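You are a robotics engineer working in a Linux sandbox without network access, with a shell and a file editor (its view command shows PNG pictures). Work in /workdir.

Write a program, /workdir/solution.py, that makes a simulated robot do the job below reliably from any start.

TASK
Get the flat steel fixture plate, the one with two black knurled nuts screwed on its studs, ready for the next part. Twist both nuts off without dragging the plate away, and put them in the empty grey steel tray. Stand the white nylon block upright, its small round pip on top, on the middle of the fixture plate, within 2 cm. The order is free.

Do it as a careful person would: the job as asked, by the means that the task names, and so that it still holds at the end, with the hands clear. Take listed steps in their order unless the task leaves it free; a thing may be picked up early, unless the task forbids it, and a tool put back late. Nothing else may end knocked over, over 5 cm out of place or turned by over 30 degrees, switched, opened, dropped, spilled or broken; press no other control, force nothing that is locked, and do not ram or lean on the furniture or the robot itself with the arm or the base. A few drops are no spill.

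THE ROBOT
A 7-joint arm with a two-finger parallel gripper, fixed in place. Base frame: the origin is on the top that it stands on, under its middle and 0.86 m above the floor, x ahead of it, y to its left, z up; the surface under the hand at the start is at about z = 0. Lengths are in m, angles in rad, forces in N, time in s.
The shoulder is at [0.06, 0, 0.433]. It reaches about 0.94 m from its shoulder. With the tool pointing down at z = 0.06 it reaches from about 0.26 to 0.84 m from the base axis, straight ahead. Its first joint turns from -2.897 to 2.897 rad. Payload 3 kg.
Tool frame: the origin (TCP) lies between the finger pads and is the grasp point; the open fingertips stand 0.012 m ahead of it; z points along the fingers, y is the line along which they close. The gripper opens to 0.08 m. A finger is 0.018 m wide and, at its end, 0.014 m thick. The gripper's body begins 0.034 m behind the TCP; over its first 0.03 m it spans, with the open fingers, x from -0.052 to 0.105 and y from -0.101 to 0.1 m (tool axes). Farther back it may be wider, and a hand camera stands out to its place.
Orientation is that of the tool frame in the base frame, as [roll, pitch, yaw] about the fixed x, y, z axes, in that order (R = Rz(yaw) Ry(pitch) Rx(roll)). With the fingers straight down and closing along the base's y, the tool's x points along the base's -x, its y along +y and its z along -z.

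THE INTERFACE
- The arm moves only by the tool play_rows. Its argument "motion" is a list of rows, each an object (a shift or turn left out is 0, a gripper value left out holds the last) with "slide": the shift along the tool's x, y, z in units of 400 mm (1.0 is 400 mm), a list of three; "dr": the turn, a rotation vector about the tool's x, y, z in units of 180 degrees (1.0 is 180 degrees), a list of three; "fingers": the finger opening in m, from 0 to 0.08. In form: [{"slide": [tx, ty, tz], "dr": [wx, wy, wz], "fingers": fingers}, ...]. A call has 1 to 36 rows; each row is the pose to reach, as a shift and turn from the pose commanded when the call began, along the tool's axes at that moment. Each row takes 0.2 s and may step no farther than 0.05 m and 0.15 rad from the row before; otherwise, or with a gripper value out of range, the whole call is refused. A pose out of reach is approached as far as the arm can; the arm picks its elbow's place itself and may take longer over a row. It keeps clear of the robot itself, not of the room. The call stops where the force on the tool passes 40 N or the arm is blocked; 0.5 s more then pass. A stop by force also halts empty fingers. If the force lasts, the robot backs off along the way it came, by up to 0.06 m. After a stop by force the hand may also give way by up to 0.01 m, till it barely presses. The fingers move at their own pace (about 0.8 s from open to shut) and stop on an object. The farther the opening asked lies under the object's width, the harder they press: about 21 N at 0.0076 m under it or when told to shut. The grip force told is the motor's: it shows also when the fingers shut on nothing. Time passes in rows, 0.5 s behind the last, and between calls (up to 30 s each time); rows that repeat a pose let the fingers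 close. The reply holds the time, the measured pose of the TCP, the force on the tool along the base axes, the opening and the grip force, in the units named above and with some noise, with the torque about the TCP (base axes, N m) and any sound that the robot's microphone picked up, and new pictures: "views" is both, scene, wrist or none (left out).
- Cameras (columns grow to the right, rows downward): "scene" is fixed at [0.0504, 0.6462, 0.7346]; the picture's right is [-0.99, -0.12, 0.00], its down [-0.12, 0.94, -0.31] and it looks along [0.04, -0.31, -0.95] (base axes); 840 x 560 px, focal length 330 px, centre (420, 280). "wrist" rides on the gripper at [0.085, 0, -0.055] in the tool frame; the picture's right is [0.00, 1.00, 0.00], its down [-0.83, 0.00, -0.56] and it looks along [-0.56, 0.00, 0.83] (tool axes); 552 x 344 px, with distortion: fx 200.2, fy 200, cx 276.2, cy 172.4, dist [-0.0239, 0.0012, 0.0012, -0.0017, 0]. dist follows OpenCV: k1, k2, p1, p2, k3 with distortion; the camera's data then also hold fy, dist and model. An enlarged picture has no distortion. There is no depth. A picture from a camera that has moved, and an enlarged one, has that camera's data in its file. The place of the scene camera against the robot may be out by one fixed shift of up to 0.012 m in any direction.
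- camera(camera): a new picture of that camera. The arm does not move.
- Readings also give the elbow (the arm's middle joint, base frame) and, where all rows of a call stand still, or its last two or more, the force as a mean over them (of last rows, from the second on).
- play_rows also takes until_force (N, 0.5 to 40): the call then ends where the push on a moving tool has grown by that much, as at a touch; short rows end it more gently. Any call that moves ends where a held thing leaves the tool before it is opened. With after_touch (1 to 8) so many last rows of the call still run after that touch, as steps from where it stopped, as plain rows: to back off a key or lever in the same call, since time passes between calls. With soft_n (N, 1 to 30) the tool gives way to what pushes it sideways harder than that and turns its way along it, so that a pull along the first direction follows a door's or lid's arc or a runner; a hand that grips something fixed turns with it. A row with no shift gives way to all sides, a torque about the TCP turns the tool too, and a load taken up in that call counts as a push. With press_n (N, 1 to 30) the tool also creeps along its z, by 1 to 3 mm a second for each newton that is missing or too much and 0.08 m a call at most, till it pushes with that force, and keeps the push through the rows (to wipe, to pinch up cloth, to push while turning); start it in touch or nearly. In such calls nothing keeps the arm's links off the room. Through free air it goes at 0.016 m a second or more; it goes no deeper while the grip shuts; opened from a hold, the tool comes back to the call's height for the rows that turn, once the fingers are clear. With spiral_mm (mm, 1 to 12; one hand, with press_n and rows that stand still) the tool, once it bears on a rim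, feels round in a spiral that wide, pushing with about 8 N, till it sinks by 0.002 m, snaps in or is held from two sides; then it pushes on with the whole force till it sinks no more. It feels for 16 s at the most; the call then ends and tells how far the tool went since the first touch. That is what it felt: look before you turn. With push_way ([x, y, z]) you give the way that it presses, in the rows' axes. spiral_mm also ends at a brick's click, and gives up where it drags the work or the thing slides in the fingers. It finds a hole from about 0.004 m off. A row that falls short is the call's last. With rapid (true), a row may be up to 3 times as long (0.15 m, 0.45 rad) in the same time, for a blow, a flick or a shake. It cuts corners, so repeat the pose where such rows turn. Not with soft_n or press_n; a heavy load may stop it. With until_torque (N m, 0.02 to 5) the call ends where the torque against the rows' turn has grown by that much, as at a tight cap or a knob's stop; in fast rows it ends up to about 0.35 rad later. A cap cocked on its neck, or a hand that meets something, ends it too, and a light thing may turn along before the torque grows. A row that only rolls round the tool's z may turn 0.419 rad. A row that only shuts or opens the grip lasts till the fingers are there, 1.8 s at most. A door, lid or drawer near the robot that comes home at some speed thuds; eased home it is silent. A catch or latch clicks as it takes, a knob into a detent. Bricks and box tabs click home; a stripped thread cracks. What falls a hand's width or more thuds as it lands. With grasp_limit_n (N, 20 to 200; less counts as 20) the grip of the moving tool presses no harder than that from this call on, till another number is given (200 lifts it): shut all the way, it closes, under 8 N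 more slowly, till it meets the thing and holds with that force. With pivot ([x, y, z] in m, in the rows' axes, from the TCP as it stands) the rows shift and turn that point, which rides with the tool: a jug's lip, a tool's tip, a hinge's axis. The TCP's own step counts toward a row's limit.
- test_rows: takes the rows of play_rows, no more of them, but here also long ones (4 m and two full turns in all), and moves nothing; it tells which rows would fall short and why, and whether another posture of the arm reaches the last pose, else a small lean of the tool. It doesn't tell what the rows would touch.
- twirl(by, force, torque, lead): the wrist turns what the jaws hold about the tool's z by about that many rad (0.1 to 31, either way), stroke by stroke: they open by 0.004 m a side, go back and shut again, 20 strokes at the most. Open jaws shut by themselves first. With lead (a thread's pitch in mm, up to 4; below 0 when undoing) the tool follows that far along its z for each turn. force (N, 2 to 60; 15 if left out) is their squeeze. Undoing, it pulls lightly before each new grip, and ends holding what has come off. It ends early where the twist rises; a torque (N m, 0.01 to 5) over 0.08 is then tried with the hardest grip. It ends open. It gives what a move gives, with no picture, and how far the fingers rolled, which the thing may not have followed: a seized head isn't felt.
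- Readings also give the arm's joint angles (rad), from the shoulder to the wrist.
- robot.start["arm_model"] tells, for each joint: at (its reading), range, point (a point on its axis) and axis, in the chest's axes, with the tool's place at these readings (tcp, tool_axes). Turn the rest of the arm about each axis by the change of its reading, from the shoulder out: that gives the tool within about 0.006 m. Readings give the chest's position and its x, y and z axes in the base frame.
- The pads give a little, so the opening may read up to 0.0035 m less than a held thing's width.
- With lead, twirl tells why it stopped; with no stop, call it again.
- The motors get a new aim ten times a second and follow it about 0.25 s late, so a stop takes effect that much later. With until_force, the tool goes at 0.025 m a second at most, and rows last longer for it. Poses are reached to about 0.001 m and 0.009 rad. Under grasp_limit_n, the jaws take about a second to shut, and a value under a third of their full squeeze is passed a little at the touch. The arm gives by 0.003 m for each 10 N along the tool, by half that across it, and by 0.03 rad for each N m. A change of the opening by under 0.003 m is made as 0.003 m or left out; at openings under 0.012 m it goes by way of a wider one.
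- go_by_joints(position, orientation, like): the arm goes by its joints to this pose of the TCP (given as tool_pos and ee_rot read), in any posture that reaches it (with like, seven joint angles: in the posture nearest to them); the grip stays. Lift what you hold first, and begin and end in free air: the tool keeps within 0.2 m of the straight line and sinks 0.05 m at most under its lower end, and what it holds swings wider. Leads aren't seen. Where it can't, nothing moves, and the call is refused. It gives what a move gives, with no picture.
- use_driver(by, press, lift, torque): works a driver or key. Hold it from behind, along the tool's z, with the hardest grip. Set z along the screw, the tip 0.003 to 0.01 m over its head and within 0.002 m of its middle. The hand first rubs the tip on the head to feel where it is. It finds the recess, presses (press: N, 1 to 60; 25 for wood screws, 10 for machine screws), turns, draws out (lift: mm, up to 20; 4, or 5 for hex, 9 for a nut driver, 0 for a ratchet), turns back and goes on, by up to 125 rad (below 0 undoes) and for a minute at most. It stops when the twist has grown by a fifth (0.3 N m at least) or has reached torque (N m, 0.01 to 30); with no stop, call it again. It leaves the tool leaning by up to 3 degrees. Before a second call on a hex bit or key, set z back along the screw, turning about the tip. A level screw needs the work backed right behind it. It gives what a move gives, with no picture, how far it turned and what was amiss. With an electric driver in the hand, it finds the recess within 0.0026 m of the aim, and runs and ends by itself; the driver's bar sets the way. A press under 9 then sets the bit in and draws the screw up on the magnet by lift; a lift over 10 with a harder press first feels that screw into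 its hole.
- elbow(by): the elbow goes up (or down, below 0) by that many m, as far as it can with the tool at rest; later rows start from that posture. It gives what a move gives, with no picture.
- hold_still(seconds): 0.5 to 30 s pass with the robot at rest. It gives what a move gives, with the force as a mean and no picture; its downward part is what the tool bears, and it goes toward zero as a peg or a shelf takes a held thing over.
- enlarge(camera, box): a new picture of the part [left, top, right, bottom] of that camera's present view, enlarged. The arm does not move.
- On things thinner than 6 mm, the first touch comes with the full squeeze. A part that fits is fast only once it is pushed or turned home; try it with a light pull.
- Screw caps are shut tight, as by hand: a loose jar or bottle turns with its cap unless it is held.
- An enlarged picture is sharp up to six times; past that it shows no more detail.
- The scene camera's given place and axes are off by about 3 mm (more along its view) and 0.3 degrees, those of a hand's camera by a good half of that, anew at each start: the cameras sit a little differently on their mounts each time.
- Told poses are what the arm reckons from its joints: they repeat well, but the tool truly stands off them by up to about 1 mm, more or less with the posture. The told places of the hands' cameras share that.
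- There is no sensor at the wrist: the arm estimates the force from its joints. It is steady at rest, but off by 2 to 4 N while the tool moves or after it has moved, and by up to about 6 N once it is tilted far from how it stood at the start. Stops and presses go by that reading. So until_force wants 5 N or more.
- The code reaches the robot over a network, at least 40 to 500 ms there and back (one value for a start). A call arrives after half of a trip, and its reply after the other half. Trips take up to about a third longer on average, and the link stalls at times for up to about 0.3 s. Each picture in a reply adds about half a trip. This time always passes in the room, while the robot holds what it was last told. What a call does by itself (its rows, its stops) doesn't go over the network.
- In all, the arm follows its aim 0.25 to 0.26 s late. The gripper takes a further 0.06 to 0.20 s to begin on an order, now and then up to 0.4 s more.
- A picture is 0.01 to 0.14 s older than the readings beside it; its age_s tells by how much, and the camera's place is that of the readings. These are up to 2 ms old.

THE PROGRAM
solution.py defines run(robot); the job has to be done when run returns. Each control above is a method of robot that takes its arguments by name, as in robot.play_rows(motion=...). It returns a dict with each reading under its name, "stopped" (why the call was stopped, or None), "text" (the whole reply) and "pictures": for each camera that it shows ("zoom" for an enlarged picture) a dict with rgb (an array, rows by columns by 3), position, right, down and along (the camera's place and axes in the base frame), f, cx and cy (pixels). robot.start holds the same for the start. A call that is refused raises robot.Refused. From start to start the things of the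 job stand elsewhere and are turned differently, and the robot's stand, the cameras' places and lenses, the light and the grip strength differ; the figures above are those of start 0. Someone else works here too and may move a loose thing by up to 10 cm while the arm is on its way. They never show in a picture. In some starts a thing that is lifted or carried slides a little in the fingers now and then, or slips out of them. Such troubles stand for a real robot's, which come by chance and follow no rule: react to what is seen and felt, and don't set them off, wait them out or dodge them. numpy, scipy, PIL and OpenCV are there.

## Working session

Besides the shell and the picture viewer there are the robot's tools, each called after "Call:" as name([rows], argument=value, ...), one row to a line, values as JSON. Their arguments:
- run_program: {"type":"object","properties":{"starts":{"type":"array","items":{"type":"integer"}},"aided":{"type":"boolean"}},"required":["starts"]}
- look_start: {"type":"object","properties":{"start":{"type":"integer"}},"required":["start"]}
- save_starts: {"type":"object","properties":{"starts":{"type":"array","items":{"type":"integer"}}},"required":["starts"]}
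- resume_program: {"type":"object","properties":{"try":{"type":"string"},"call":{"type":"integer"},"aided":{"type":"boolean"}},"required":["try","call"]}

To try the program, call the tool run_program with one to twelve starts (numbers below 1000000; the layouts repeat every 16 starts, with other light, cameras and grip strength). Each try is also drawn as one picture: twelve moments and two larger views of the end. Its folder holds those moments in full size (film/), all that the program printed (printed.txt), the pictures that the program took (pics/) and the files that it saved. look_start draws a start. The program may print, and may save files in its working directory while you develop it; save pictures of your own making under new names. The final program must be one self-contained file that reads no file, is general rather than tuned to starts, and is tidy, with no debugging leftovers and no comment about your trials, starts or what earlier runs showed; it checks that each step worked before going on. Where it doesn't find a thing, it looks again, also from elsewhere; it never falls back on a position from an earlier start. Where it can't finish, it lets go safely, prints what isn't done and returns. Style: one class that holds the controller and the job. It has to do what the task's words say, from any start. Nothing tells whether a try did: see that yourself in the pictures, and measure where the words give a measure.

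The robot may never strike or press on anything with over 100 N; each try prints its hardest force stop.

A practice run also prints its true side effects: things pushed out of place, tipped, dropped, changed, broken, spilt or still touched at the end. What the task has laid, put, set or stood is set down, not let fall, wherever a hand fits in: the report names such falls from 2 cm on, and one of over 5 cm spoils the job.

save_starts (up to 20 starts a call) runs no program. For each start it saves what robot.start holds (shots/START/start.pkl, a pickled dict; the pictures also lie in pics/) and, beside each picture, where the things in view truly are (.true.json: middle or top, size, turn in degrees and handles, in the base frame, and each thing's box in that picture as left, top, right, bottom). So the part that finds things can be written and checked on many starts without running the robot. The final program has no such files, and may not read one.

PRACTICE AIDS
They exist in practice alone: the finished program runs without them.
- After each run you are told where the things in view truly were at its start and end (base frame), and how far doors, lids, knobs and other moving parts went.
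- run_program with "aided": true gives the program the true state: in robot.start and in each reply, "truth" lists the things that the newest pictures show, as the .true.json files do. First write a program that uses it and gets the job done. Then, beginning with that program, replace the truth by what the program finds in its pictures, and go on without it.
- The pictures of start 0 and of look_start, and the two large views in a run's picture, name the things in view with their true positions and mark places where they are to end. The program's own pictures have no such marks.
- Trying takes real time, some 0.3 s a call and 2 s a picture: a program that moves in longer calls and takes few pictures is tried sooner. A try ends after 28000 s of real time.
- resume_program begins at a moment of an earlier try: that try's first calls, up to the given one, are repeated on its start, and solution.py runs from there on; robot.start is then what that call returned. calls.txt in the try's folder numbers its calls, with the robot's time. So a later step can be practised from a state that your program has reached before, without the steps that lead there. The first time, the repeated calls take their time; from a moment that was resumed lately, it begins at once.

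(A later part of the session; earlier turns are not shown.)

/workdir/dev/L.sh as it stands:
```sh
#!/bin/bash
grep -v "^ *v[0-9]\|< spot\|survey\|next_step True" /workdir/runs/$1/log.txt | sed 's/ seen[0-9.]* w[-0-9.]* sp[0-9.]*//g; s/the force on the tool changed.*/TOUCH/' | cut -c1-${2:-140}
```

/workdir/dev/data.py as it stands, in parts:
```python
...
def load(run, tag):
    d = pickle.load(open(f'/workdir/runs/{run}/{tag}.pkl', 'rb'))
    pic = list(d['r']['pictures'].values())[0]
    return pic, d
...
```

Call:
run_program(starts=[239,255,271,240,242,244,248,249,252,241,246,243])

```text
start 239: the program ran to its end; ended at 558 s after 284 calls; force stops 0; side effects: none; picture: runs/017_start239/film.png
truly, at the start (base frame, m): fixture plate middle [0.42, 0.0, 0.023], turned 0.0 degrees; arbor tray top [0.67, 0.0, 0.004], turned 0.0 degrees; nylon blank middle [0.696, 0.234, 0.022], turned 0.0 degrees; knurled nut middle [0.46, 0.0, 0.038], turned 0.0 degrees; knurled nut middle [0.38, 0.0, 0.038], turned 0.0 degrees; arbor tray middle [0.67, 0.0, 0.02], turned 0.0 degrees; collet nut middle [0.58, 0.28, 0.083], turned 0.0 degrees; collet middle [0.58, 0.28, 0.072], turned 20.0 degrees; collet chuck middle [0.58, 0.28, 0.042], turned 0.0 degrees; front bush middle [0.25, 0.18, 0.027], slid to 0.0 (shut 0.0, open 0.016); steel link middle [0.266, 0.18, 0.011], turned 0.0 degrees; nylon pip middle [0.696, 0.234, 0.044], slid to -0.0 (shut 0.0, open 0.005); aluminium blank middle [0.76, 0.145, 0.022], turned 0.0 degrees; middle bench drawer middle [0.5, 0.03, -0.15], slid to 0.0 (shut 0.0, open 0.36); rear bush middle [0.25, 0.27, 0.027], slid to 0.0 (shut 0.0, open 0.016); steel link middle [0.266, 0.27, 0.011], turned 0.0 degrees
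truly, at the end (base frame, m): fixture plate middle [0.42, 0.001, 0.023], turned 3.0 degrees; arbor tray top [0.67, 0.0, 0.004], turned 0.0 degrees; nylon blank middle [0.421, 0.001, 0.042], turned -177.0 degrees; nylon pip middle [0.421, 0.001, 0.064], slid to 0.0 (shut 0.0, open 0.005); front bush middle [0.25, 0.18, 0.027], slid to 0.0 (shut 0.0, open 0.016); knurled nut middle [0.598, 0.0, 0.014], turned -38.0 degrees; steel link middle [0.266, 0.18, 0.011], turned 0.0 degrees; knurled nut middle [0.634, 0.001, 0.014], turned -28.0 degrees; collet nut middle [0.58, 0.28, 0.083], turned 0.0 degrees; collet middle [0.58, 0.28, 0.072], turned 20.0 degrees; rear bush middle [0.25, 0.27, 0.027], slid to 0.0 (shut 0.0, open 0.016); steel link middle [0.266, 0.27, 0.011], turned 0.0 degrees; arbor tray middle [0.67, 0.0, 0.02], turned 0.0 degrees; collet chuck middle [0.58, 0.28, 0.042], turned 0.0 degrees; collet middle [0.385, 0.365, 0.024], turned 0.0 degrees; middle bench drawer middle [0.5, 0.03, -0.15], slid to 0.0 (shut 0.0, open 0.36)
truly, parts that move: front bush slides from 0 (shut) to 16 (open) mm: 0 at the start, 0 to 0 on the way, 0 at the end; nylon pip slides from 0 (shut) to 5 (open) mm: -0 at the start, -0 to -0 on the way, 0 at the end; middle bench drawer slides from 0 (shut) to 360 (open) mm: 0 at the start, 0 to 0 on the way, 0 at the end; rear bush slides from 0 (shut) to 16 (open) mm: 0 at the start, 0 to 0 on the way, 0 at the end; press lever turns from 0 (shut) to 150 (open) degrees: 0 at the start, 0 to 0 on the way, 0 at the end; press ram slides from 0 (shut) to 60 (open) mm: 0 at the start, 0 to 0 on the way, 0 at the end; aluminium pip slides from 0 (shut) to 5 (open) mm: -0 at the start, -0 to -0 on the way, -0 at the end; brass pip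 slides from 0 (shut) to 5 (open) mm: 0 at the start, 0 to 0 on the way, 0 at the end
Setback: the hand fell short of its aim (None).
Setback: it found no way there; nothing moved.
Setback: the hand fell short of its aim (None).
Setback: it found no way there; nothing moved.
Setback: the hand fell short of its aim (None).
Setback: it found no way there; nothing moved.
Setback: the hand fell short of its aim (None).
Done: both nuts lie in the tray and the block stands on the middle of the plate.

start 255: the program ran to its end; ended at 526 s after 261 calls; force stops 0; side effects: none; picture: runs/017_start255/film.png
truly, at the start (base frame, m): fixture plate middle [0.42, 0.0, 0.023], turned 0.0 degrees; arbor tray top [0.67, 0.0, 0.004], turned 0.0 degrees; nylon blank middle [0.696, 0.234, 0.022], turned 0.0 degrees; collet middle [0.397, 0.415, 0.024], turned 40.0 degrees; collet middle [0.385, 0.365, 0.024], turned 0.0 degrees; end mill middle [0.385, 0.52, 0.057], turned 0.0 degrees; end mill middle [0.43, 0.52, 0.059], turned 0.0 degrees; end mill middle [0.34, 0.52, 0.055], turned 0.0 degrees; collet middle [0.472, 0.415, 0.024], turned 60.0 degrees; end mill middle [0.475, 0.52, 0.061], turned 0.0 degrees; collet tray middle [0.43, 0.39, 0.01], turned 0.0 degrees; end mill middle [0.52, 0.52, 0.063], turned 0.0 degrees; collet nut middle [0.58, 0.28, 0.083], turned 0.0 degrees; end mill stand middle [0.453, 0.52, 0.02], turned 0.0 degrees; collet middle [0.58, 0.28, 0.072], turned 20.0 degrees; end mill middle [0.565, 0.52, 0.067], turned 0.0 degrees
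truly, at the end (base frame, m): fixture plate middle [0.419, -0.001, 0.023], turned 1.0 degrees; arbor tray top [0.67, 0.0, 0.004], turned 0.0 degrees; nylon blank middle [0.42, 0.0, 0.042], turned 1.0 degrees; nylon pip middle [0.42, 0.0, 0.064], slid to 0.0 (shut 0.0, open 0.005); front bush middle [0.25, 0.18, 0.027], slid to 0.0 (shut 0.0, open 0.016); knurled nut middle [0.598, 0.0, 0.014], turned -133.0 degrees; steel link middle [0.266, 0.18, 0.011], turned 0.0 degrees; knurled nut middle [0.64, 0.009, 0.014], turned 152.0 degrees; collet nut middle [0.58, 0.28, 0.083], turned 0.0 degrees; collet middle [0.58, 0.28, 0.072], turned 20.0 degrees; rear bush middle [0.25, 0.27, 0.027], slid to 0.0 (shut 0.0, open 0.016); steel link middle [0.266, 0.27, 0.011], turned 0.0 degrees; arbor tray middle [0.67, 0.0, 0.02], turned 0.0 degrees; collet chuck middle [0.58, 0.28, 0.042], turned 0.0 degrees; middle bench drawer middle [0.5, 0.03, -0.15], slid to 0.0 (shut 0.0, open 0.36); collet middle [0.385, 0.365, 0.024], turned 0.0 degrees
truly, parts that move: front bush slides from 0 (shut) to 16 (open) mm: 0 at the start, 0 to 0 on the way, 0 at the end; rear bush slides from 0 (shut) to 16 (open) mm: 0 at the start, 0 to 0 on the way, 0 at the end; press lever turns from 0 (shut) to 150 (open) degrees: 0 at the start, 0 to 0 on the way, 0 at the end; press ram slides from 0 (shut) to 60 (open) mm: 0 at the start, 0 to 0 on the way, 0 at the end; middle bench drawer slides from 0 (shut) to 360 (open) mm: 0 at the start, 0 to 0 on the way, 0 at the end; aluminium pip slides from 0 (shut) to 5 (open) mm: -0 at the start, -0 to -0 on the way, -0 at the end; brass pip slides from 0 (shut) to 5 (open) mm: 0 at the start, 0 to 0 on the way, 0 at the end; nylon pip slides from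 0 (shut) to 5 (open) mm: -0 at the start, -0 to -0 on the way, 0 at the end
Done: both nuts lie in the tray and the block stands on the middle of the plate.

start 271: the program ran to its end; ended at 571 s after 277 calls; force stops 0; side effects: none; picture: runs/017_start271/film.png
truly, at the start (base frame, m): fixture plate middle [0.42, 0.0, 0.023], turned 0.0 degrees; arbor tray top [0.67, 0.0, 0.004], turned 0.0 degrees; nylon blank middle [0.696, 0.234, 0.022], turned 0.0 degrees; press lever middle [0.152, 0.346, 0.326], turned to 0.0 degrees (shut 0.0, open 150.0); collet middle [0.385, 0.365, 0.024], turned 0.0 degrees; collet nut middle [0.58, 0.28, 0.083], turned 0.0 degrees; collet middle [0.58, 0.28, 0.072], turned 20.0 degrees; collet middle [0.397, 0.415, 0.024], turned 40.0 degrees; rear bush middle [0.25, 0.27, 0.027], slid to 0.0 (shut 0.0, open 0.016); press ram middle [0.1, 0.27, 0.243], slid to 0.0 (shut 0.0, open 0.06); collet middle [0.472, 0.415, 0.024], turned 60.0 degrees; collet tray middle [0.43, 0.39, 0.01], turned 0.0 degrees; steel link middle [0.266, 0.27, 0.011], turned 0.0 degrees; collet chuck middle [0.58, 0.28, 0.042], turned 0.0 degrees; front bush middle [0.25, 0.18, 0.027], slid to 0.0 (shut 0.0, open 0.016); steel link middle [0.266, 0.18, 0.011], turned 0.0 degrees
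truly, at the end (base frame, m): fixture plate middle [0.419, -0.001, 0.023], turned 1.0 degrees; arbor tray top [0.67, 0.0, 0.004], turned 0.0 degrees; nylon blank middle [0.42, -0.001, 0.042], turned -179.0 degrees; nylon pip middle [0.42, -0.001, 0.064], slid to 0.0 (shut 0.0, open 0.005); front bush middle [0.25, 0.18, 0.027], slid to 0.0 (shut 0.0, open 0.016); steel link middle [0.266, 0.18, 0.011], turned 0.0 degrees; knurled nut middle [0.599, -0.001, 0.014], turned 153.0 degrees; knurled nut middle [0.64, -0.009, 0.014], turned -38.0 degrees; collet nut middle [0.58, 0.28, 0.083], turned 0.0 degrees; rear bush middle [0.25, 0.27, 0.027], slid to 0.0 (shut 0.0, open 0.016); steel link middle [0.266, 0.27, 0.011], turned 0.0 degrees; arbor tray middle [0.67, 0.0, 0.02], turned 0.0 degrees; collet chuck middle [0.58, 0.28, 0.042], turned 0.0 degrees; middle bench drawer middle [0.5, 0.03, -0.15], slid to 0.0 (shut 0.0, open 0.36); press ram middle [0.1, 0.27, 0.243], slid to 0.0 (shut 0.0, open 0.06); collet tray middle [0.43, 0.39, 0.01], turned 0.0 degrees
truly, parts that move: press lever turns from 0 (shut) to 150 (open) degrees: 0 at the start, 0 to 0 on the way, 0 at the end; rear bush slides from 0 (shut) to 16 (open) mm: 0 at the start, 0 to 0 on the way, 0 at the end; press ram slides from 0 (shut) to 60 (open) mm: 0 at the start, 0 to 0 on the way, 0 at the end; front bush slides from 0 (shut) to 16 (open) mm: 0 at the start, 0 to 0 on the way, 0 at the end; middle bench drawer slides from 0 (shut) to 360 (open) mm: 0 at the start, 0 to 0 on the way, 0 at the end; aluminium pip slides from 0 (shut) to 5 (open) mm: -0 at the start, -0 to -0 on the way, -0 at the end; brass pip slides from 0 (shut) to 5 (open) mm: 0 at the start, 0 to 0 on the way, 0 at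 the end; nylon pip slides from 0 (shut) to 5 (open) mm: -0 at the start, -0 to -0 on the way, 0 at the end
Setback: the hand fell short of its aim (None).
Setback: it found no way there; nothing moved.
Setback: the hand fell short of its aim (None).
Setback: it found no way there; nothing moved.
Setback: the hand fell short of its aim (None).
Setback: it found no way there; nothing moved.
Setback: the hand fell short of its aim (None).
Setback: it found no way there; nothing moved.
Setback: the hand fell short of its aim (None).
Setback: it found no way there; nothing moved.
Setback: the hand fell short of its aim (None).
Done: both nuts lie in the tray and the block stands on the middle of the plate.

start 240: the program ran to its end; ended at 1223 s after 621 calls; force stops 0; side effects: none; picture: runs/017_start240/film.png
truly, at the start (base frame, m): fixture plate middle [0.403, 0.403, 0.023], turned 45.0 degrees; arbor tray top [0.58, 0.58, 0.004], turned 45.0 degrees; nylon blank middle [0.387, 0.699, 0.022], turned 45.0 degrees
truly, at the end (base frame, m): fixture plate middle [0.402, 0.403, 0.023], turned 45.0 degrees; arbor tray top [0.58, 0.58, 0.004], turned 45.0 degrees; nylon blank middle [0.387, 0.699, 0.022], turned 45.0 degrees; collet nut middle [0.318, 0.714, 0.083], turned 45.0 degrees; collet middle [0.318, 0.714, 0.072], turned 65.0 degrees; nylon pip middle [0.387, 0.699, 0.044], slid to -0.0 (shut 0.0, open 0.005); collet chuck middle [0.318, 0.714, 0.042], turned 45.0 degrees; aluminium blank middle [0.541, 0.746, 0.022], turned 45.0 degrees; parallel bar middle [0.244, 0.81, 0.004], turned 137.0 degrees; parallel bar middle [0.216, 0.781, 0.004], turned 135.0 degrees; knurled nut middle [0.528, 0.532, 0.014], turned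 42.0 degrees; arbor tray middle [0.58, 0.58, 0.02], turned 45.0 degrees; knurled nut middle [0.566, 0.552, 0.014], turned -161.0 degrees; brass blank middle [0.608, 0.806, 0.022], turned 45.0 degrees; collet middle [0.147, 0.733, 0.024], turned 105.0 degrees; vice key middle [0.493, 0.955, 0.014], turned 45.0 degrees
truly, parts that move: front bush slides from 0 (shut) to 16 (open) mm: 0 at the start, 0 to 0 on the way, 0 at the end; middle bench drawer slides from 0 (shut) to 360 (open) mm: 0 at the start, 0 to 0 on the way, 0 at the end; rear bush slides from 0 (shut) to 16 (open) mm: 0 at the start, 0 to 0 on the way, 0 at the end; aluminium pip slides from 0 (shut) to 5 (open) mm: -0 at the start, -0 to -0 on the way, -0 at the end; nylon pip slides from 0 (shut) to 5 (open) mm: -0 at the start, -0 to -0 on the way, -0 at the end; brass pip slides from 0 (shut) to 5 (open) mm: 0 at the start, 0 to 0 on the way, 0 at the end; left bench drawer slides from 0 (shut) to 360 (open) mm: 0 at the start, 0 to 0 on the way, 0 at the end; right bench drawer slides from 0 (shut) to 360 (open) mm: 0 at the start, 0 to 0 on the way, 0 at the end
Setback: the nut slipped out of the fingers.
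Setback: the block does not show clearly.
Setback: the block does not show clearly.
Setback: the block does not show clearly.
Setback: the block does not show clearly.
Setback: the block does not show clearly.
Setback: the block does not show clearly.
Setback: the block does not show clearly.
Setback: the block does not show clearly.
Not done: the block does not stand on the middle of the plate.

start 242: the program ran to its end; ended at 553 s after 250 calls; force stops 0; side effects: none; picture: runs/017_start242/film.png
truly, at the start (base frame, m): fixture plate middle [0.403, 0.403, 0.023], turned 45.0 degrees; arbor tray top [0.58, 0.58, 0.004], turned 45.0 degrees; nylon blank middle [0.363, 0.496, 0.022], turned 45.0 degrees; knurled nut middle [0.375, 0.375, 0.038], turned 45.0 degrees; nylon pip middle [0.363, 0.496, 0.044], slid to -0.0 (shut 0.0, open 0.005); knurled nut middle [0.431, 0.431, 0.038], turned 45.0 degrees; front bush middle [0.156, 0.41, 0.027], slid to 0.0 (shut 0.0, open 0.016); steel link middle [0.167, 0.421, 0.011], turned 45.0 degrees; press ram middle [-0.014, 0.368, 0.243], slid to 0.0 (shut 0.0, open 0.06); press lever middle [-0.031, 0.458, 0.326], turned to 0.0 degrees (shut 0.0, open 150.0); rear bush middle [0.092, 0.474, 0.027], slid to 0.0 (shut 0.0, open 0.016); steel link middle [0.103, 0.485, 0.011], turned 45.0 degrees; collet nut middle [0.318, 0.714, 0.083], turned 45.0 degrees; collet middle [0.318, 0.714, 0.072], turned 65.0 degrees; collet chuck middle [0.318, 0.714, 0.042], turned 45.0 degrees; arbor tray middle [0.58, 0.58, 0.02], turned 45.0 degrees
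truly, at the end (base frame, m): fixture plate middle [0.4, 0.4, 0.023], turned 44.0 degrees; arbor tray top [0.58, 0.58, 0.004], turned 45.0 degrees; nylon blank middle [0.401, 0.4, 0.042], turned 135.0 degrees; nylon pip middle [0.401, 0.4, 0.064], slid to 0.0 (shut 0.0, open 0.005); front bush middle [0.156, 0.41, 0.027], slid to 0.0 (shut 0.0, open 0.016); steel link middle [0.167, 0.421, 0.011], turned 45.0 degrees; knurled nut middle [0.53, 0.528, 0.014], turned 73.0 degrees; knurled nut middle [0.56, 0.559, 0.014], turned 46.0 degrees; rear bush middle [0.092, 0.474, 0.027], slid to 0.0 (shut 0.0, open 0.016); steel link middle [0.103, 0.485, 0.011], turned 45.0 degrees; arbor tray middle [0.58, 0.58, 0.02], turned 45.0 degrees; press ram middle [-0.014, 0.368, 0.243], slid to 0.0 (shut 0.0, open 0.06); aluminium pip middle [0.541, 0.746, 0.044], slid to -0.0 (shut 0.0, open 0.005); press lever middle [-0.031, 0.458, 0.326], turned to 0.0 degrees (shut 0.0, open 150.0); aluminium blank middle [0.541, 0.746, 0.022], turned 45.0 degrees
truly, parts that move: nylon pip slides from 0 (shut) to 5 (open) mm: -0 at the start, -0 to -0 on the way, 0 at the end; front bush slides from 0 (shut) to 16 (open) mm: 0 at the start, 0 to 0 on the way, 0 at the end; press ram slides from 0 (shut) to 60 (open) mm: 0 at the start, 0 to 0 on the way, 0 at the end; press lever turns from 0 (shut) to 150 (open) degrees: 0 at the start, 0 to 0 on the way, 0 at the end; rear bush slides from 0 (shut) to 16 (open) mm: 0 at the start, 0 to 0 on the way, 0 at the end; aluminium pip slides from 0 (shut) to 5 (open) mm: -0 at the start, -0 to -0 on the way, -0 at the end; brass pip slides from 0 (shut) to 5 (open) mm: 0 at the start, 0 to 0 on the way, 0 at the end
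Done: both nuts lie in the tray and the block stands on the middle of the plate.

start 244: the program ran to its end; ended at 539 s after 252 calls; force stops 0; side effects: none; picture: runs/017_start244/film.png
truly, at the start (base frame, m): fixture plate middle [0.474, 0.474, 0.023], turned 45.0 degrees; arbor tray top [0.651, 0.65, 0.004], turned 45.0 degrees; nylon blank middle [0.281, 0.678, 0.022], turned 45.0 degrees; press ram middle [0.057, 0.438, 0.243], slid to 0.0 (shut 0.0, open 0.06); press lever middle [0.04, 0.529, 0.326], turned to 0.0 degrees (shut 0.0, open 150.0); rear bush middle [0.163, 0.544, 0.027], slid to 0.0 (shut 0.0, open 0.016); front bush middle [0.226, 0.481, 0.027], slid to 0.0 (shut 0.0, open 0.016); steel link middle [0.174, 0.556, 0.011], turned 45.0 degrees; steel link middle [0.238, 0.492, 0.011], turned 45.0 degrees; collet middle [0.191, 0.707, 0.024], turned 45.0 degrees; nylon pip middle [0.281, 0.678, 0.044], slid to -0.0 (shut 0.0, open 0.005); collet middle [0.164, 0.751, 0.024], turned 85.0 degrees; end mill middle [0.05, 0.785, 0.055], turned 45.0 degrees; steel flat middle [-0.021, 0.205, 0.006], turned 45.0 degrees; collet tray middle [0.205, 0.757, 0.01], turned 45.0 degrees; measuring jug middle [-0.074, 0.76, 0.073], turned -45.0 degrees
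truly, at the end (base frame, m): fixture plate middle [0.473, 0.472, 0.023], turned 45.0 degrees; arbor tray top [0.651, 0.651, 0.004], turned 45.0 degrees; nylon blank middle [0.474, 0.472, 0.042], turned -45.0 degrees; nylon pip middle [0.474, 0.472, 0.064], slid to 0.0 (shut 0.0, open 0.005); front bush middle [0.226, 0.481, 0.027], slid to 0.0 (shut 0.0, open 0.016); steel link middle [0.238, 0.492, 0.011], turned 45.0 degrees; knurled nut middle [0.599, 0.6, 0.014], turned 106.0 degrees; knurled nut middle [0.627, 0.637, 0.014], turned 93.0 degrees; rear bush middle [0.163, 0.544, 0.027], slid to 0.0 (shut 0.0, open 0.016); steel link middle [0.174, 0.556, 0.011], turned 45.0 degrees; arbor tray middle [0.651, 0.651, 0.02], turned 45.0 degrees; collet middle [0.191, 0.707, 0.024], turned 45.0 degrees; middle bench drawer middle [0.509, 0.552, -0.15], slid to 0.0 (shut 0.0, open 0.36); press ram middle [0.057, 0.438, 0.243], slid to 0.0 (shut 0.0, open 0.06); collet tray middle [0.205, 0.757, 0.01], turned 45.0 degrees; collet middle [0.164, 0.751, 0.024], turned 85.0 degrees
truly, parts that move: press ram slides from 0 (shut) to 60 (open) mm: 0 at the start, 0 to 0 on the way, 0 at the end; press lever turns from 0 (shut) to 150 (open) degrees: 0 at the start, 0 to 0 on the way, 0 at the end; rear bush slides from 0 (shut) to 16 (open) mm: 0 at the start, 0 to 0 on the way, 0 at the end; front bush slides from 0 (shut) to 16 (open) mm: 0 at the start, 0 to 0 on the way, 0 at the end; nylon pip slides from 0 (shut) to 5 (open) mm: -0 at the start, -0 to -0 on the way, 0 at the end; middle bench drawer slides from 0 (shut) to 360 (open) mm: 0 at the start, 0 to 0 on the way, 0 at the end; aluminium pip slides from 0 (shut) to 5 (open) mm: -0 at the start, -0 to -0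 on the way, -0 at the end; brass pip slides from 0 (shut) to 5 (open) mm: 0 at the start, 0 to 0 on the way, 0 at the end
Done: both nuts lie in the tray and the block stands on the middle of the plate.

start 248: the program ran to its end; ended at 534 s after 236 calls; force stops 0; side effects: none; picture: runs/017_start248/film.png
truly, at the start (base frame, m): fixture plate middle [0.438, 0.438, 0.023], turned 45.0 degrees; arbor tray top [0.615, 0.615, 0.004], turned 45.0 degrees; nylon blank middle [0.248, 0.667, 0.022], turned 45.0 degrees; press ram middle [0.021, 0.403, 0.243], slid to 0.0 (shut 0.0, open 0.06); press lever middle [0.005, 0.493, 0.326], turned to 0.0 degrees (shut 0.0, open 150.0); knurled nut middle [0.41, 0.41, 0.038], turned 45.0 degrees; front bush middle [0.191, 0.445, 0.027], slid to 0.0 (shut 0.0, open 0.016); steel link middle [0.202, 0.457, 0.011], turned 45.0 degrees; knurled nut middle [0.467, 0.467, 0.038], turned 45.0 degrees; rear bush middle [0.127, 0.509, 0.027], slid to 0.0 (shut 0.0, open 0.016); nylon pip middle [0.248, 0.667, 0.044], slid to -0.0 (shut 0.0, open 0.005); steel link middle [0.139, 0.52, 0.011], turned 45.0 degrees; collet nut middle [0.354, 0.749, 0.083], turned 45.0 degrees; collet middle [0.354, 0.749, 0.072], turned 65.0 degrees; collet middle [0.156, 0.672, 0.024], turned 45.0 degrees; collet chuck middle [0.354, 0.749, 0.042], turned 45.0 degrees
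truly, at the end (base frame, m): fixture plate middle [0.439, 0.437, 0.023], turned 45.0 degrees; arbor tray top [0.615, 0.615, 0.004], turned 45.0 degrees; nylon blank middle [0.439, 0.437, 0.042], turned -57.0 degrees; nylon pip middle [0.439, 0.437, 0.064], slid to 0.0 (shut 0.0, open 0.005); front bush middle [0.191, 0.445, 0.027], slid to 0.0 (shut 0.0, open 0.016); steel link middle [0.202, 0.457, 0.011], turned 45.0 degrees; knurled nut middle [0.565, 0.564, 0.014], turned -159.0 degrees; knurled nut middle [0.601, 0.588, 0.014], turned 175.0 degrees; collet nut middle [0.354, 0.749, 0.083], turned 45.0 degrees; collet middle [0.354, 0.749, 0.072], turned 65.0 degrees; rear bush middle [0.127, 0.509, 0.027], slid to 0.0 (shut 0.0, open 0.016); steel link middle [0.139, 0.52, 0.011], turned 45.0 degrees; arbor tray middle [0.615, 0.615, 0.02], turned 45.0 degrees; collet middle [0.156, 0.672, 0.024], turned 45.0 degrees; press ram middle [0.021, 0.403, 0.243], slid to 0.0 (shut 0.0, open 0.06); collet tray middle [0.17, 0.721, 0.01], turned 45.0 degrees
truly, parts that move: press ram slides from 0 (shut) to 60 (open) mm: 0 at the start, 0 to 0 on the way, 0 at the end; press lever turns from 0 (shut) to 150 (open) degrees: 0 at the start, 0 to 0 on the way, 0 at the end; front bush slides from 0 (shut) to 16 (open) mm: 0 at the start, 0 to 0 on the way, 0 at the end; rear bush slides from 0 (shut) to 16 (open) mm: 0 at the start, 0 to 0 on the way, 0 at the end; nylon pip slides from 0 (shut) to 5 (open) mm: -0 at the start, -0 to -0 on the way, 0 at the end; aluminium pip slides from 0 (shut) to 5 (open) mm: -0 at the start, -0 to -0 on the way, -0 at the end; brass pip slides from 0 (shut) to 5 (open) mm: 0 at the start, 0 to 0 on the way, 0 at the end
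Done: both nuts lie in the tray and the block stands on the middle of the plate.

start 249: the program ran to its end; ended at 500 s after 241 calls; force stops 0; side effects: none; picture: runs/017_start249/film.png
truly, at the start (base frame, m): fixture plate middle [0.403, 0.403, 0.023], turned 45.0 degrees; arbor tray top [0.58, 0.58, 0.004], turned 45.0 degrees; nylon blank middle [0.531, 0.404, 0.022], turned 45.0 degrees; knurled nut middle [0.375, 0.375, 0.038], turned 45.0 degrees; knurled nut middle [0.431, 0.431, 0.038], turned 45.0 degrees; front bush middle [0.156, 0.41, 0.027], slid to 0.0 (shut 0.0, open 0.016); steel link middle [0.167, 0.421, 0.011], turned 45.0 degrees; nylon pip middle [0.531, 0.404, 0.044], slid to -0.0 (shut 0.0, open 0.005); rear bush middle [0.092, 0.474, 0.027], slid to 0.0 (shut 0.0, open 0.016); steel link middle [0.103, 0.485, 0.011], turned 45.0 degrees; collet nut middle [0.318, 0.714, 0.083], turned 45.0 degrees; collet middle [0.318, 0.714, 0.072], turned 65.0 degrees; collet middle [0.12, 0.636, 0.024], turned 45.0 degrees; collet chuck middle [0.318, 0.714, 0.042], turned 45.0 degrees; arbor tray middle [0.58, 0.58, 0.02], turned 45.0 degrees; collet tray middle [0.134, 0.686, 0.01], turned 45.0 degrees
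truly, at the end (base frame, m): fixture plate middle [0.402, 0.403, 0.023], turned 44.0 degrees; arbor tray top [0.58, 0.58, 0.004], turned 45.0 degrees; nylon blank middle [0.403, 0.404, 0.042], turned 134.0 degrees; nylon pip middle [0.403, 0.404, 0.064], slid to 0.0 (shut 0.0, open 0.005); front bush middle [0.156, 0.41, 0.027], slid to 0.0 (shut 0.0, open 0.016); steel link middle [0.167, 0.421, 0.011], turned 45.0 degrees; knurled nut middle [0.53, 0.53, 0.014], turned 144.0 degrees; knurled nut middle [0.565, 0.554, 0.014], turned -162.0 degrees; collet nut middle [0.318, 0.714, 0.083], turned 45.0 degrees; collet middle [0.318, 0.714, 0.072], turned 65.0 degrees; rear bush middle [0.092, 0.474, 0.027], slid to 0.0 (shut 0.0, open 0.016); steel link middle [0.103, 0.485, 0.011], turned 45.0 degrees; arbor tray middle [0.58, 0.58, 0.02], turned 45.0 degrees; collet chuck middle [0.318, 0.714, 0.042], turned 45.0 degrees; collet middle [0.12, 0.636, 0.024], turned 45.0 degrees; collet tray middle [0.134, 0.686, 0.01], turned 45.0 degrees
truly, parts that move: front bush slides from 0 (shut) to 16 (open) mm: 0 at the start, 0 to 0 on the way, 0 at the end; nylon pip slides from 0 (shut) to 5 (open) mm: -0 at the start, -0 to -0 on the way, 0 at the end; rear bush slides from 0 (shut) to 16 (open) mm: 0 at the start, 0 to 0 on the way, 0 at the end; aluminium pip slides from 0 (shut) to 5 (open) mm: -0 at the start, -0 to -0 on the way, -0 at the end; brass pip slides from 0 (shut) to 5 (open) mm: 0 at the start, 0 to 0 on the way, 0 at the end; middle bench drawer slides from 0 (shut) to 360 (open) mm: 0 at the start, 0 to 0 on the way, 0 at the end
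Done: both nuts lie in the tray and the block stands on the middle of the plate.

start 252: the program ran to its end; ended at 587 s after 276 calls; force stops 0; side effects: none; picture: runs/017_start252/film.png
truly, at the start (base frame, m): fixture plate middle [0.474, 0.474, 0.023], turned 45.0 degrees; arbor tray top [0.651, 0.65, 0.004], turned 45.0 degrees; nylon blank middle [0.427, 0.6, 0.022], turned 45.0 degrees; press ram middle [0.057, 0.438, 0.243], slid to 0.0 (shut 0.0, open 0.06); press lever middle [0.04, 0.529, 0.326], turned to 0.0 degrees (shut 0.0, open 150.0); front bush middle [0.226, 0.481, 0.027], slid to 0.0 (shut 0.0, open 0.016); knurled nut middle [0.446, 0.445, 0.038], turned 45.0 degrees; steel link middle [0.238, 0.492, 0.011], turned 45.0 degrees; rear bush middle [0.163, 0.544, 0.027], slid to 0.0 (shut 0.0, open 0.016); nylon pip middle [0.427, 0.6, 0.044], slid to -0.0 (shut 0.0, open 0.005); knurled nut middle [0.502, 0.502, 0.038], turned 45.0 degrees; steel link middle [0.174, 0.556, 0.011], turned 45.0 degrees; collet middle [0.191, 0.707, 0.024], turned 45.0 degrees
truly, at the end (base frame, m): fixture plate middle [0.472, 0.471, 0.023], turned 46.0 degrees; arbor tray top [0.651, 0.651, 0.004], turned 45.0 degrees; nylon blank middle [0.472, 0.471, 0.042], turned 46.0 degrees; nylon pip middle [0.472, 0.471, 0.064], slid to 0.0 (shut 0.0, open 0.005); front bush middle [0.226, 0.481, 0.027], slid to 0.0 (shut 0.0, open 0.016); steel link middle [0.238, 0.492, 0.011], turned 45.0 degrees; knurled nut middle [0.606, 0.607, 0.014], turned 149.0 degrees; collet nut middle [0.389, 0.785, 0.083], turned 45.0 degrees; knurled nut middle [0.649, 0.624, 0.014], turned -161.0 degrees; rear bush middle [0.163, 0.544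, 0.027], slid to 0.0 (shut 0.0, open 0.016); collet middle [0.389, 0.785, 0.072], turned 65.0 degrees; steel link middle [0.174, 0.556, 0.011], turned 45.0 degrees; collet chuck middle [0.389, 0.785, 0.042], turned 45.0 degrees; arbor tray middle [0.651, 0.651, 0.02], turned 45.0 degrees; collet middle [0.191, 0.707, 0.024], turned 45.0 degrees; press ram middle [0.057, 0.438, 0.243], slid to 0.0 (shut 0.0, open 0.06)
truly, parts that move: press ram slides from 0 (shut) to 60 (open) mm: 0 at the start, 0 to 0 on the way, 0 at the end; press lever turns from 0 (shut) to 150 (open) degrees: 0 at the start, 0 to 0 on the way, 0 at the end; front bush slides from 0 (shut) to 16 (open) mm: 0 at the start, 0 to 0 on the way, 0 at the end; rear bush slides from 0 (shut) to 16 (open) mm: 0 at the start, 0 to 0 on the way, 0 at the end; nylon pip slides from 0 (shut) to 5 (open) mm: -0 at the start, -0 to -0 on the way, 0 at the end; aluminium pip slides from 0 (shut) to 5 (open) mm: -0 at the start, -0 to -0 on the way, -0 at the end; brass pip slides from 0 (shut) to 5 (open) mm: 0 at the start, 0 to 0 on the way, 0 at the end
Setback: the nut slipped out of the fingers.
Done: both nuts lie in the tray and the block stands on the middle of the plate.

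start 241: the program ran to its end; ended at 544 s after 279 calls; force stops 0; side effects: none; picture: runs/017_start241/film.png
truly, at the start (base frame, m): fixture plate middle [0.438, 0.438, 0.023], turned 45.0 degrees; arbor tray top [0.615, 0.615, 0.004], turned 45.0 degrees; nylon blank middle [0.263, 0.58, 0.022], turned 45.0 degrees; knurled nut middle [0.41, 0.41, 0.038], turned 45.0 degrees; knurled nut middle [0.467, 0.467, 0.038], turned 45.0 degrees
truly, at the end (base frame, m): fixture plate middle [0.437, 0.437, 0.023], turned 45.0 degrees; arbor tray top [0.615, 0.615, 0.004], turned 45.0 degrees; nylon blank middle [0.438, 0.436, 0.042], turned 45.0 degrees; nylon pip middle [0.438, 0.436, 0.064], slid to 0.0 (shut 0.0, open 0.005); front bush middle [0.191, 0.445, 0.027], slid to 0.0 (shut 0.0, open 0.016); steel link middle [0.202, 0.457, 0.011], turned 45.0 degrees; knurled nut middle [0.563, 0.566, 0.014], turned -160.0 degrees; knurled nut middle [0.599, 0.589, 0.014], turned -162.0 degrees; collet nut middle [0.354, 0.749, 0.083], turned 45.0 degrees; rear bush middle [0.127, 0.509, 0.027], slid to 0.0 (shut 0.0, open 0.016); steel link middle [0.139, 0.52, 0.011], turned 45.0 degrees; arbor tray middle [0.615, 0.615, 0.02], turned 45.0 degrees; collet chuck middle [0.354, 0.749, 0.042], turned 45.0 degrees; collet middle [0.156, 0.672, 0.024], turned 45.0 degrees; middle bench drawer middle [0.474, 0.516, -0.15], slid to 0.0 (shut 0.0, open 0.36); collet tray middle [0.17, 0.721, 0.01], turned 45.0 degrees
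truly, parts that move: front bush slides from 0 (shut) to 16 (open) mm: 0 at the start, 0 to 0 on the way, 0 at the end; middle bench drawer slides from 0 (shut) to 360 (open) mm: 0 at the start, 0 to 0 on the way, 0 at the end; rear bush slides from 0 (shut) to 16 (open) mm: 0 at the start, 0 to 0 on the way, 0 at the end; nylon pip slides from 0 (shut) to 5 (open) mm: -0 at the start, -0 to -0 on the way, 0 at the end; aluminium pip slides from 0 (shut) to 5 (open) mm: -0 at the start, -0 to -0 on the way, -0 at the end; brass pip slides from 0 (shut) to 5 (open) mm: 0 at the start, 0 to 0 on the way, 0 at the end; left bench drawer slides from 0 (shut) to 360 (open) mm: 0 at the start, 0 to 0 on the way, 0 at the end; right bench drawer slides from 0 (shut) to 360 (open) mm: 0 at the start, 0 to 0 on the way, 0 at the end
Setback: the nylon block slipped out of the fingers.
Done: both nuts lie in the tray and the block stands on the middle of the plate.

start 246: the program ran to its end; ended at 484 s after 236 calls; force stops 0; side effects: none; picture: runs/017_start246/film.png
truly, at the start (base frame, m): fixture plate middle [0.438, 0.438, 0.023], turned 45.0 degrees; arbor tray top [0.615, 0.615, 0.004], turned 45.0 degrees; nylon blank middle [0.245, 0.587, 0.022], turned 45.0 degrees; knurled nut middle [0.41, 0.41, 0.038], turned 45.0 degrees
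truly, at the end (base frame, m): fixture plate middle [0.437, 0.437, 0.023], turned 45.0 degrees; arbor tray top [0.615, 0.615, 0.004], turned 45.0 degrees; nylon blank middle [0.437, 0.437, 0.042], turned 45.0 degrees; nylon pip middle [0.437, 0.437, 0.064], slid to 0.0 (shut 0.0, open 0.005); front bush middle [0.191, 0.445, 0.027], slid to 0.0 (shut 0.0, open 0.016); steel link middle [0.202, 0.457, 0.011], turned 45.0 degrees; knurled nut middle [0.565, 0.564, 0.014], turned -162.0 degrees; knurled nut middle [0.599, 0.601, 0.014], turned -157.0 degrees; collet nut middle [0.354, 0.749, 0.083], turned 45.0 degrees; arbor tray middle [0.615, 0.615, 0.02], turned 45.0 degrees; collet chuck middle [0.354, 0.749, 0.042], turned 45.0 degrees; middle bench drawer middle [0.474, 0.516, -0.15], slid to 0.0 (shut 0.0, open 0.36); collet tray middle [0.17, 0.721, 0.01], turned 45.0 degrees; aluminium blank middle [0.576, 0.781, 0.022], turned 45.0 degrees; parallel bar middle [0.251, 0.817, 0.004], turned 135.0 degrees; parallel bar middle [0.279, 0.845, 0.004], turned 137.0 degrees
truly, parts that move: front bush slides from 0 (shut) to 16 (open) mm: 0 at the start, 0 to 0 on the way, 0 at the end; middle bench drawer slides from 0 (shut) to 360 (open) mm: 0 at the start, 0 to 0 on the way, 0 at the end; nylon pip slides from 0 (shut) to 5 (open) mm: -0 at the start, -0 to -0 on the way, 0 at the end; aluminium pip slides from 0 (shut) to 5 (open) mm: -0 at the start, -0 to -0 on the way, -0 at the end; brass pip slides from 0 (shut) to 5 (open) mm: 0 at the start, 0 to 0 on the way, 0 at the end; left bench drawer slides from 0 (shut) to 360 (open) mm: 0 at the start, 0 to 0 on the way, 0 at the end; right bench drawer slides from 0 (shut) to 360 (open) mm: 0 at the start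, 0 to 0 on the way, 0 at the end; rear bush slides from 0 (shut) to 16 (open) mm: 0 at the start, 0 to 0 on the way, 0 at the end
Done: both nuts lie in the tray and the block stands on the middle of the plate.

start 243: the program ran to its end; ended at 813 s after 383 calls; force stops 0; side effects: fixture nut on the floor; picture: runs/017_start243/film.png
truly, at the start (base frame, m): fixture plate middle [0.403, 0.403, 0.023], turned 45.0 degrees; arbor tray top [0.58, 0.58, 0.004], turned 45.0 degrees; nylon blank middle [0.414, 0.604, 0.022], turned 45.0 degrees; front bush middle [0.156, 0.41, 0.027], slid to 0.0 (shut 0.0, open 0.016); rear bush middle [0.092, 0.474, 0.027], slid to 0.0 (shut 0.0, open 0.016); steel link middle [0.167, 0.421, 0.011], turned 45.0 degrees; steel link middle [0.103, 0.485, 0.011], turned 45.0 degrees; collet middle [0.12, 0.636, 0.024], turned 45.0 degrees; collet nut middle [0.318, 0.714, 0.083], turned 45.0 degrees; collet middle [0.318, 0.714, 0.072], turned 65.0 degrees; knurled nut middle [0.375, 0.375, 0.038], turned 45.0 degrees; nylon pip middle [0.414, 0.604, 0.044], slid to -0.0 (shut 0.0, open 0.005); collet middle [0.093, 0.68, 0.024], turned 85.0 degrees; collet chuck middle [0.318, 0.714, 0.042], turned 45.0 degrees; knurled nut middle [0.431, 0.431, 0.038], turned 45.0 degrees; collet tray middle [0.134, 0.686, 0.01], turned 45.0 degrees
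truly, at the end (base frame, m): fixture plate middle [0.403, 0.402, 0.023], turned 46.0 degrees; arbor tray top [0.58, 0.58, 0.004], turned 45.0 degrees; nylon blank middle [0.405, 0.402, 0.042], turned -45.0 degrees; nylon pip middle [0.405, 0.402, 0.064], slid to 0.0 (shut 0.0, open 0.005); front bush middle [0.156, 0.41, 0.027], slid to 0.0 (shut 0.0, open 0.016); steel link middle [0.167, 0.421, 0.011], turned 45.0 degrees; knurled nut middle [0.531, 0.528, 0.014], turned -162.0 degrees; collet nut middle [0.318, 0.714, 0.083], turned 45.0 degrees; collet middle [0.318, 0.714, 0.072], turned 65.0 degrees; rear bush middle [0.092, 0.474, 0.027], slid to 0.0 (shut 0.0, open 0.016); steel link middle [0.103, 0.485, 0.011], turned 45.0 degrees; arbor tray middle [0.58, 0.58, 0.02], turned 45.0 degrees; collet middle [0.12, 0.636, 0.024], turned 45.0 degrees; press ram middle [-0.014, 0.368, 0.243], slid to 0.0 (shut 0.0, open 0.06); collet tray middle [0.134, 0.686, 0.01], turned 45.0 degrees; aluminium pip middle [0.541, 0.746, 0.044], slid to -0.0 (shut 0.0, open 0.005)
truly, parts that move: front bush slides from 0 (shut) to 16 (open) mm: 0 at the start, 0 to 0 on the way, 0 at the end; rear bush slides from 0 (shut) to 16 (open) mm: 0 at the start, 0 to 0 on the way, 0 at the end; nylon pip slides from 0 (shut) to 5 (open) mm: -0 at the start, -0 to -0 on the way, 0 at the end; aluminium pip slides from 0 (shut) to 5 (open) mm: -0 at the start, -0 to -0 on the way, -0 at the end; brass pip slides from 0 (shut) to 5 (open) mm: 0 at the start, 0 to 0 on the way, 0 at the end; gauge needle turns from 0 (shut) to 360 (open) degrees: -0.1 at the start, -0.1 to -0.1 on the way, -0.1 at the end; middle bench drawer slides from 0 (shut) to 360 (open) mm: 0 at the start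, 0 to 0 on the way, 0 at the end; press ram slides from 0 (shut) to 60 (open) mm: 0 at the start, 0 to 0 on the way, 0 at the end
Setback: the nut slipped out of the fingers.
Setback: a nut that was lost was not found.
Setback: the nylon block slipped out of the fingers.
Setback: the nylon block slipped out of the fingers.
Not done: the two nuts are not both in the tray.
```

```bash
cd /workdir; bash dev/L.sh 017_start239 150 | grep -v roll | sed -n 1,200p | grep -n -B6 -A6 "fell short\|no way" | head -70; cat > dev/tr.py <<'E'
import pickle,numpy as np,sys
np.set_printoptions(precision=2,suppress=True,linewidth=200)
fits,trail=pickle.load(open(f'/workdir/runs/{sys.argv[1]}/fits.pkl','rb'))
a,b=float(sys.argv[2]),float(sys.argv[3])
for i,t in enumerate(trail):
    if a<=t[0]<=b: print(round(t[0],1),np.round(t[1],3).tolist(),t[2],np.round(t[3],0).tolist(),np.round(t[4],2).tolist())
E
```

```text
79-  < scan BLOCK[0.6956, 0.2344, 0.0, 0.0]
80-  < choose [[0.6956, 0.2344, 0.0319, 3.1416, 0.0]; 0.0540]
81-  < still_there BLOCK[0.6956, 0.2339, 0.0, 0.0] s0.81/0.66
82-  > take [BLOCK[0.6956, 0.2339, 0.0, 0.0]] t 486.6
83-> stand_block [] t 488.4
84- > carry [[0.4203, 0.0002, 0.0519, 3.1971, 0.002]] t 488.4
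85: ! carry RuntimeError('the hand fell short of its aim (None)')
86:! stand_block RuntimeError('the hand fell short of its aim (None)')
87-> get_clear [] t 492.5
88- > unwind [] t 495.9
89: ! unwind Refused('it found no way there; nothing moved')
90:! get_clear Refused('it found no way there; nothing moved')
91-> stand_block [] t 495.9
92- > carry [[0.4203, 0.0002, 0.0519, 3.1971, 0.002]] t 495.9
93: ! carry RuntimeError('the hand fell short of its aim (None)')
94:! stand_block RuntimeError('the hand fell short of its aim (None)')
95-> get_clear [] t 497.3
96- > unwind [] t 499.8
97: ! unwind Refused('it found no way there; nothing moved')
98:! get_clear Refused('it found no way there; nothing moved')
99-> stand_block [] t 499.8
100- > carry [[0.4203, 0.0002, 0.0519, 3.1971, 0.002]] t 499.8
101: ! carry RuntimeError('the hand fell short of its aim (None)')
102:! stand_block RuntimeError('the hand fell short of its aim (None)')
103-> get_clear [] t 501.0
104- > unwind [] t 503.3
105: ! unwind Refused('it found no way there; nothing moved')
106:! get_clear Refused('it found no way there; nothing moved')
107-> stand_block [] t 503.3
108- > carry [[0.4203, 0.0002, 0.0519, 3.1971, 0.002]] t 503.3
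109: ! carry RuntimeError('the hand fell short of its aim (None)')
110:! stand_block RuntimeError('the hand fell short of its aim (None)')
111-> get_clear [] t 504.4
112- > unwind [] t 506.6
113-> stand_block [] t 512.4
114- > carry [[0.4203, 0.0012, 0.0519, 0.0555, 0.002]] t 512.4
115- < still_there PLATE[0.4204, 0.0012, 0.0, 0.0555] s0.62/0.48
116- > set_down [[0.4203, 0.0012, 0.0519, 0.0555, 0.002]] t 513.9
```

```bash
cd /workdir; bash dev/L.sh 017_start243 150 | grep -v "roll\|> take " | head -90
```

```text
> leave_start [] t 0.0
> take_next [] t 21.4
 > find [[rec]; [0.42, 0.22, 0.36]] t 21.4
 < find PLATE[0.4036, 0.401, 0.0, 0.7943] s0.57/0.40
 > calibrate [] t 23.0
  < look_again [PLATE[0.403, 0.4034, 0.0, 0.786] s0.58/0.43; rec]
  < look_again [PLATE[0.4052, 0.4027, 0.0, 0.786] s0.53/0.44; rec]
 > find [[rec]; [0.4052, 0.4027, 0.0, 0.786]] t 33.0
 < find TRAY[0.5831, 0.5814, 0.0, 0.7904] s0.45/0.27
  < look_again [TRAY[0.5821, 0.5787, 0.0, 0.7904] s0.43/0.31; rec]
 < nuts_in_tray []
  < look_again [PLATE[0.4048, 0.4034, 0.0, 0.786] s0.55/0.42; rec]
 < nuts_on_studs [NUT[0.3765, 0.3751, 0.028, 0.0]; NUT[0.433, 0.4317, 0.028, 0.0]]
 > unscrew [NUT[0.433, 0.4317, 0.028, 0.0]] t 59.9
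  < still_there PLATE[0.4051, 0.4037, 0.0, 0.786] s0.42/0.20
> store_nut [] t 187.0
 < choose [[0.5315, 0.5276, 0.0184, 3.932, 0.0]; 0.0377]
 > carry [[0.5315, 0.5276, 0.0184, 3.932, 0.0]] t 187.0
 < still_there TRAY[0.5821, 0.5802, 0.0, 0.7904] s0.59/0.50
 > set_down [[0.5315, 0.5276, 0.0184, 3.932, 0.0]] t 192.4
    STOP 201.6 [0.5312, 0.5284, 0.0185, 3.9326, 0.003] w 0.0277 F [-1.0, -0.1, -0.4] stopped in row 18: TOUCH
 < set_down True
> take_next [] t 205.1
  < look_again [TRAY[0.5819, 0.5787, 0.0, 0.7904] s0.43/0.29; rec]
 < nuts_in_tray [NUT[0.5331, 0.5272, 0.004, 1.5708] s0.48/-0.00]
  < look_again [PLATE[0.4056, 0.4036, 0.0, 0.786] s0.55/0.43; rec]
 < nuts_on_studs [NUT[0.3773, 0.3753, 0.028, 0.0]]
 > unscrew [NUT[0.3773, 0.3753, 0.028, 0.0]] t 231.4
  > unwind [] t 234.2
  < still_there PLATE[0.4038, 0.4033, 0.0, 0.7924] s0.55/0.39
    STOP 359.2 [0.3762, 0.3752, 0.054, 1.3926, -0.002] w 0.0277 F [-0.7, 0.8, -1.4] stopped in row 5: the torque grew by the amount asked; the command
> store_nut [] t 364.8
 < choose [[0.5537, 0.5616, 0.018, 3.932, 0.0]; 0.0377]
 > carry [[0.5537, 0.5616, 0.018, 3.932, 0.0]] t 364.8
    STOP 368.5 [0.4476, 0.4504, 0.0856, 2.4106, -0.002] w 0.0 F [1.1, -0.7, -0.9] stopped in row 9: the held thing left the tool; the commanded pose i
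 ! carry RuntimeError('the nut slipped out of the fingers')
! store_nut RuntimeError('the nut slipped out of the fingers')
> get_clear [] t 369.4
> take_next [] t 374.5
  < look_again [TRAY[0.5819, 0.5787, 0.0, 0.7904] s0.43/0.29; rec]
 < nuts_in_tray [NUT[0.5331, 0.5269, 0.004, 1.5708] s0.49/0.00]
  < look_again [PLATE[0.4054, 0.4028, 0.0, 0.7984] s0.55/0.42; rec]
 < nuts_on_studs []
 > find_stray_nut [[NUT[0.5331, 0.5269, 0.004, 1.5708] s0.49/0.00]] t 396.7
 ! find_stray_nut RuntimeError('a nut that was lost was not found')
! take_next RuntimeError('a nut that was lost was not found')
> get_clear [] t 514.3
> take_next [] t 518.1
  < look_again [TRAY[0.5819, 0.5791, 0.0, 0.7904] s0.43/0.28; rec]
 < nuts_in_tray [NUT[0.5334, 0.527, 0.004, 0.0] s0.49/0.01]
  < look_again [PLATE[0.4054, 0.4028, 0.0, 0.7984] s0.54/0.41; rec]
 < nuts_on_studs []
 > look_at_block [] t 542.9
  > find [[rec; rec; rec]; [0.4054, 0.4028, 0.0, 0.7984]] t 542.9
  < find BLOCK[0.4165, 0.6041, 0.0, 3.9168] s0.70/0.43
 < look_at_block BLOCK[0.4165, 0.6041, 0.0, 3.9168] s0.77/0.63
 > pick_up [BLOCK[0.4165, 0.6041, 0.0, 3.9168] s0.77/0.63] t 560.0
  > scan [BLOCK[0.4165, 0.6041, 0.0, 3.9168] s0.77/0.63] t 560.0
  < scan BLOCK[0.4165, 0.6044, 0.0, 3.9168]
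  < choose [[0.4165, 0.6044, 0.024, 3.9168, 0.0]; 0.0540]
  < still_there BLOCK[0.4161, 0.6038, 0.0, 3.9168] s0.76/0.70
> stand_block [] t 594.9
 > carry [[0.4051, 0.4024, 0.0442, 3.94, 0.0]] t 594.9
    STOP 596.5 [0.416, 0.6032, 0.0891, 3.9096, 0.0] w 0.0 F [-0.1, 0.2, -1.5] stopped in row 3: the held thing left the tool; the commanded pose is no
 ! carry RuntimeError('the nylon block slipped out of the fingers')
! stand_block RuntimeError('the nylon block slipped out of the fingers')
> get_clear [] t 597.4
> take_next [] t 602.4
  < look_again [TRAY[0.5819, 0.5787, 0.0, 0.7904] s0.42/0.28; rec]
 < nuts_in_tray [NUT[0.5335, 0.5269, 0.004, 1.5708] s0.46/0.00]
  < look_again [PLATE[0.4054, 0.4028, 0.0, 0.7984] s0.56/0.44; rec]
 < nuts_on_studs []
 > look_at_block [] t 627.1
  > find [[rec; rec; rec]; [0.4054, 0.4028, 0.0, 0.7984]] t 627.1
  < find BLOCK[0.4172, 0.5965, 0.0, 3.7933] s0.70/0.43
 < look_at_block BLOCK[0.4171, 0.5965, 0.0, 3.7933] s0.77/0.62
 > pick_up [BLOCK[0.4171, 0.5965, 0.0, 3.7933] s0.77/0.62] t 644.8
  > scan [BLOCK[0.4171, 0.5965, 0.0, 3.7933] s0.77/0.62] t 644.8
  < scan BLOCK[0.4171, 0.5972, 0.0, 3.7933]
  < choose [[0.4171, 0.5972, 0.024, 3.7933, 0.0]; 0.0540]
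  < still_there BLOCK[0.4167, 0.5962, 0.0, 3.7933] s0.75/0.67
> stand_block [] t 678.8
 > carry [[0.4046, 0.4029, 0.0444, 3.94, 0.0]] t 678.8
    STOP 680.0 [0.4165, 0.5967, 0.0902, 3.7896, 0.0] w 0.0 F [-1.9, 1.4, -0.1] stopped in row 3: the held thing left the tool; the commanded pose is n
 ! carry RuntimeError('the nylon block slipped out of the fingers')
! stand_block RuntimeError('the nylon block slipped out of the fingers')
> get_clear [] t 680.9
> take_next [] t 685.9
  < look_again [TRAY[0.5821, 0.5791, 0.0, 0.7904] s0.43/0.30; rec]
 < nuts_in_tray [NUT[0.5334, 0.5271, 0.004, 1.5708] s0.48/0.00]
```

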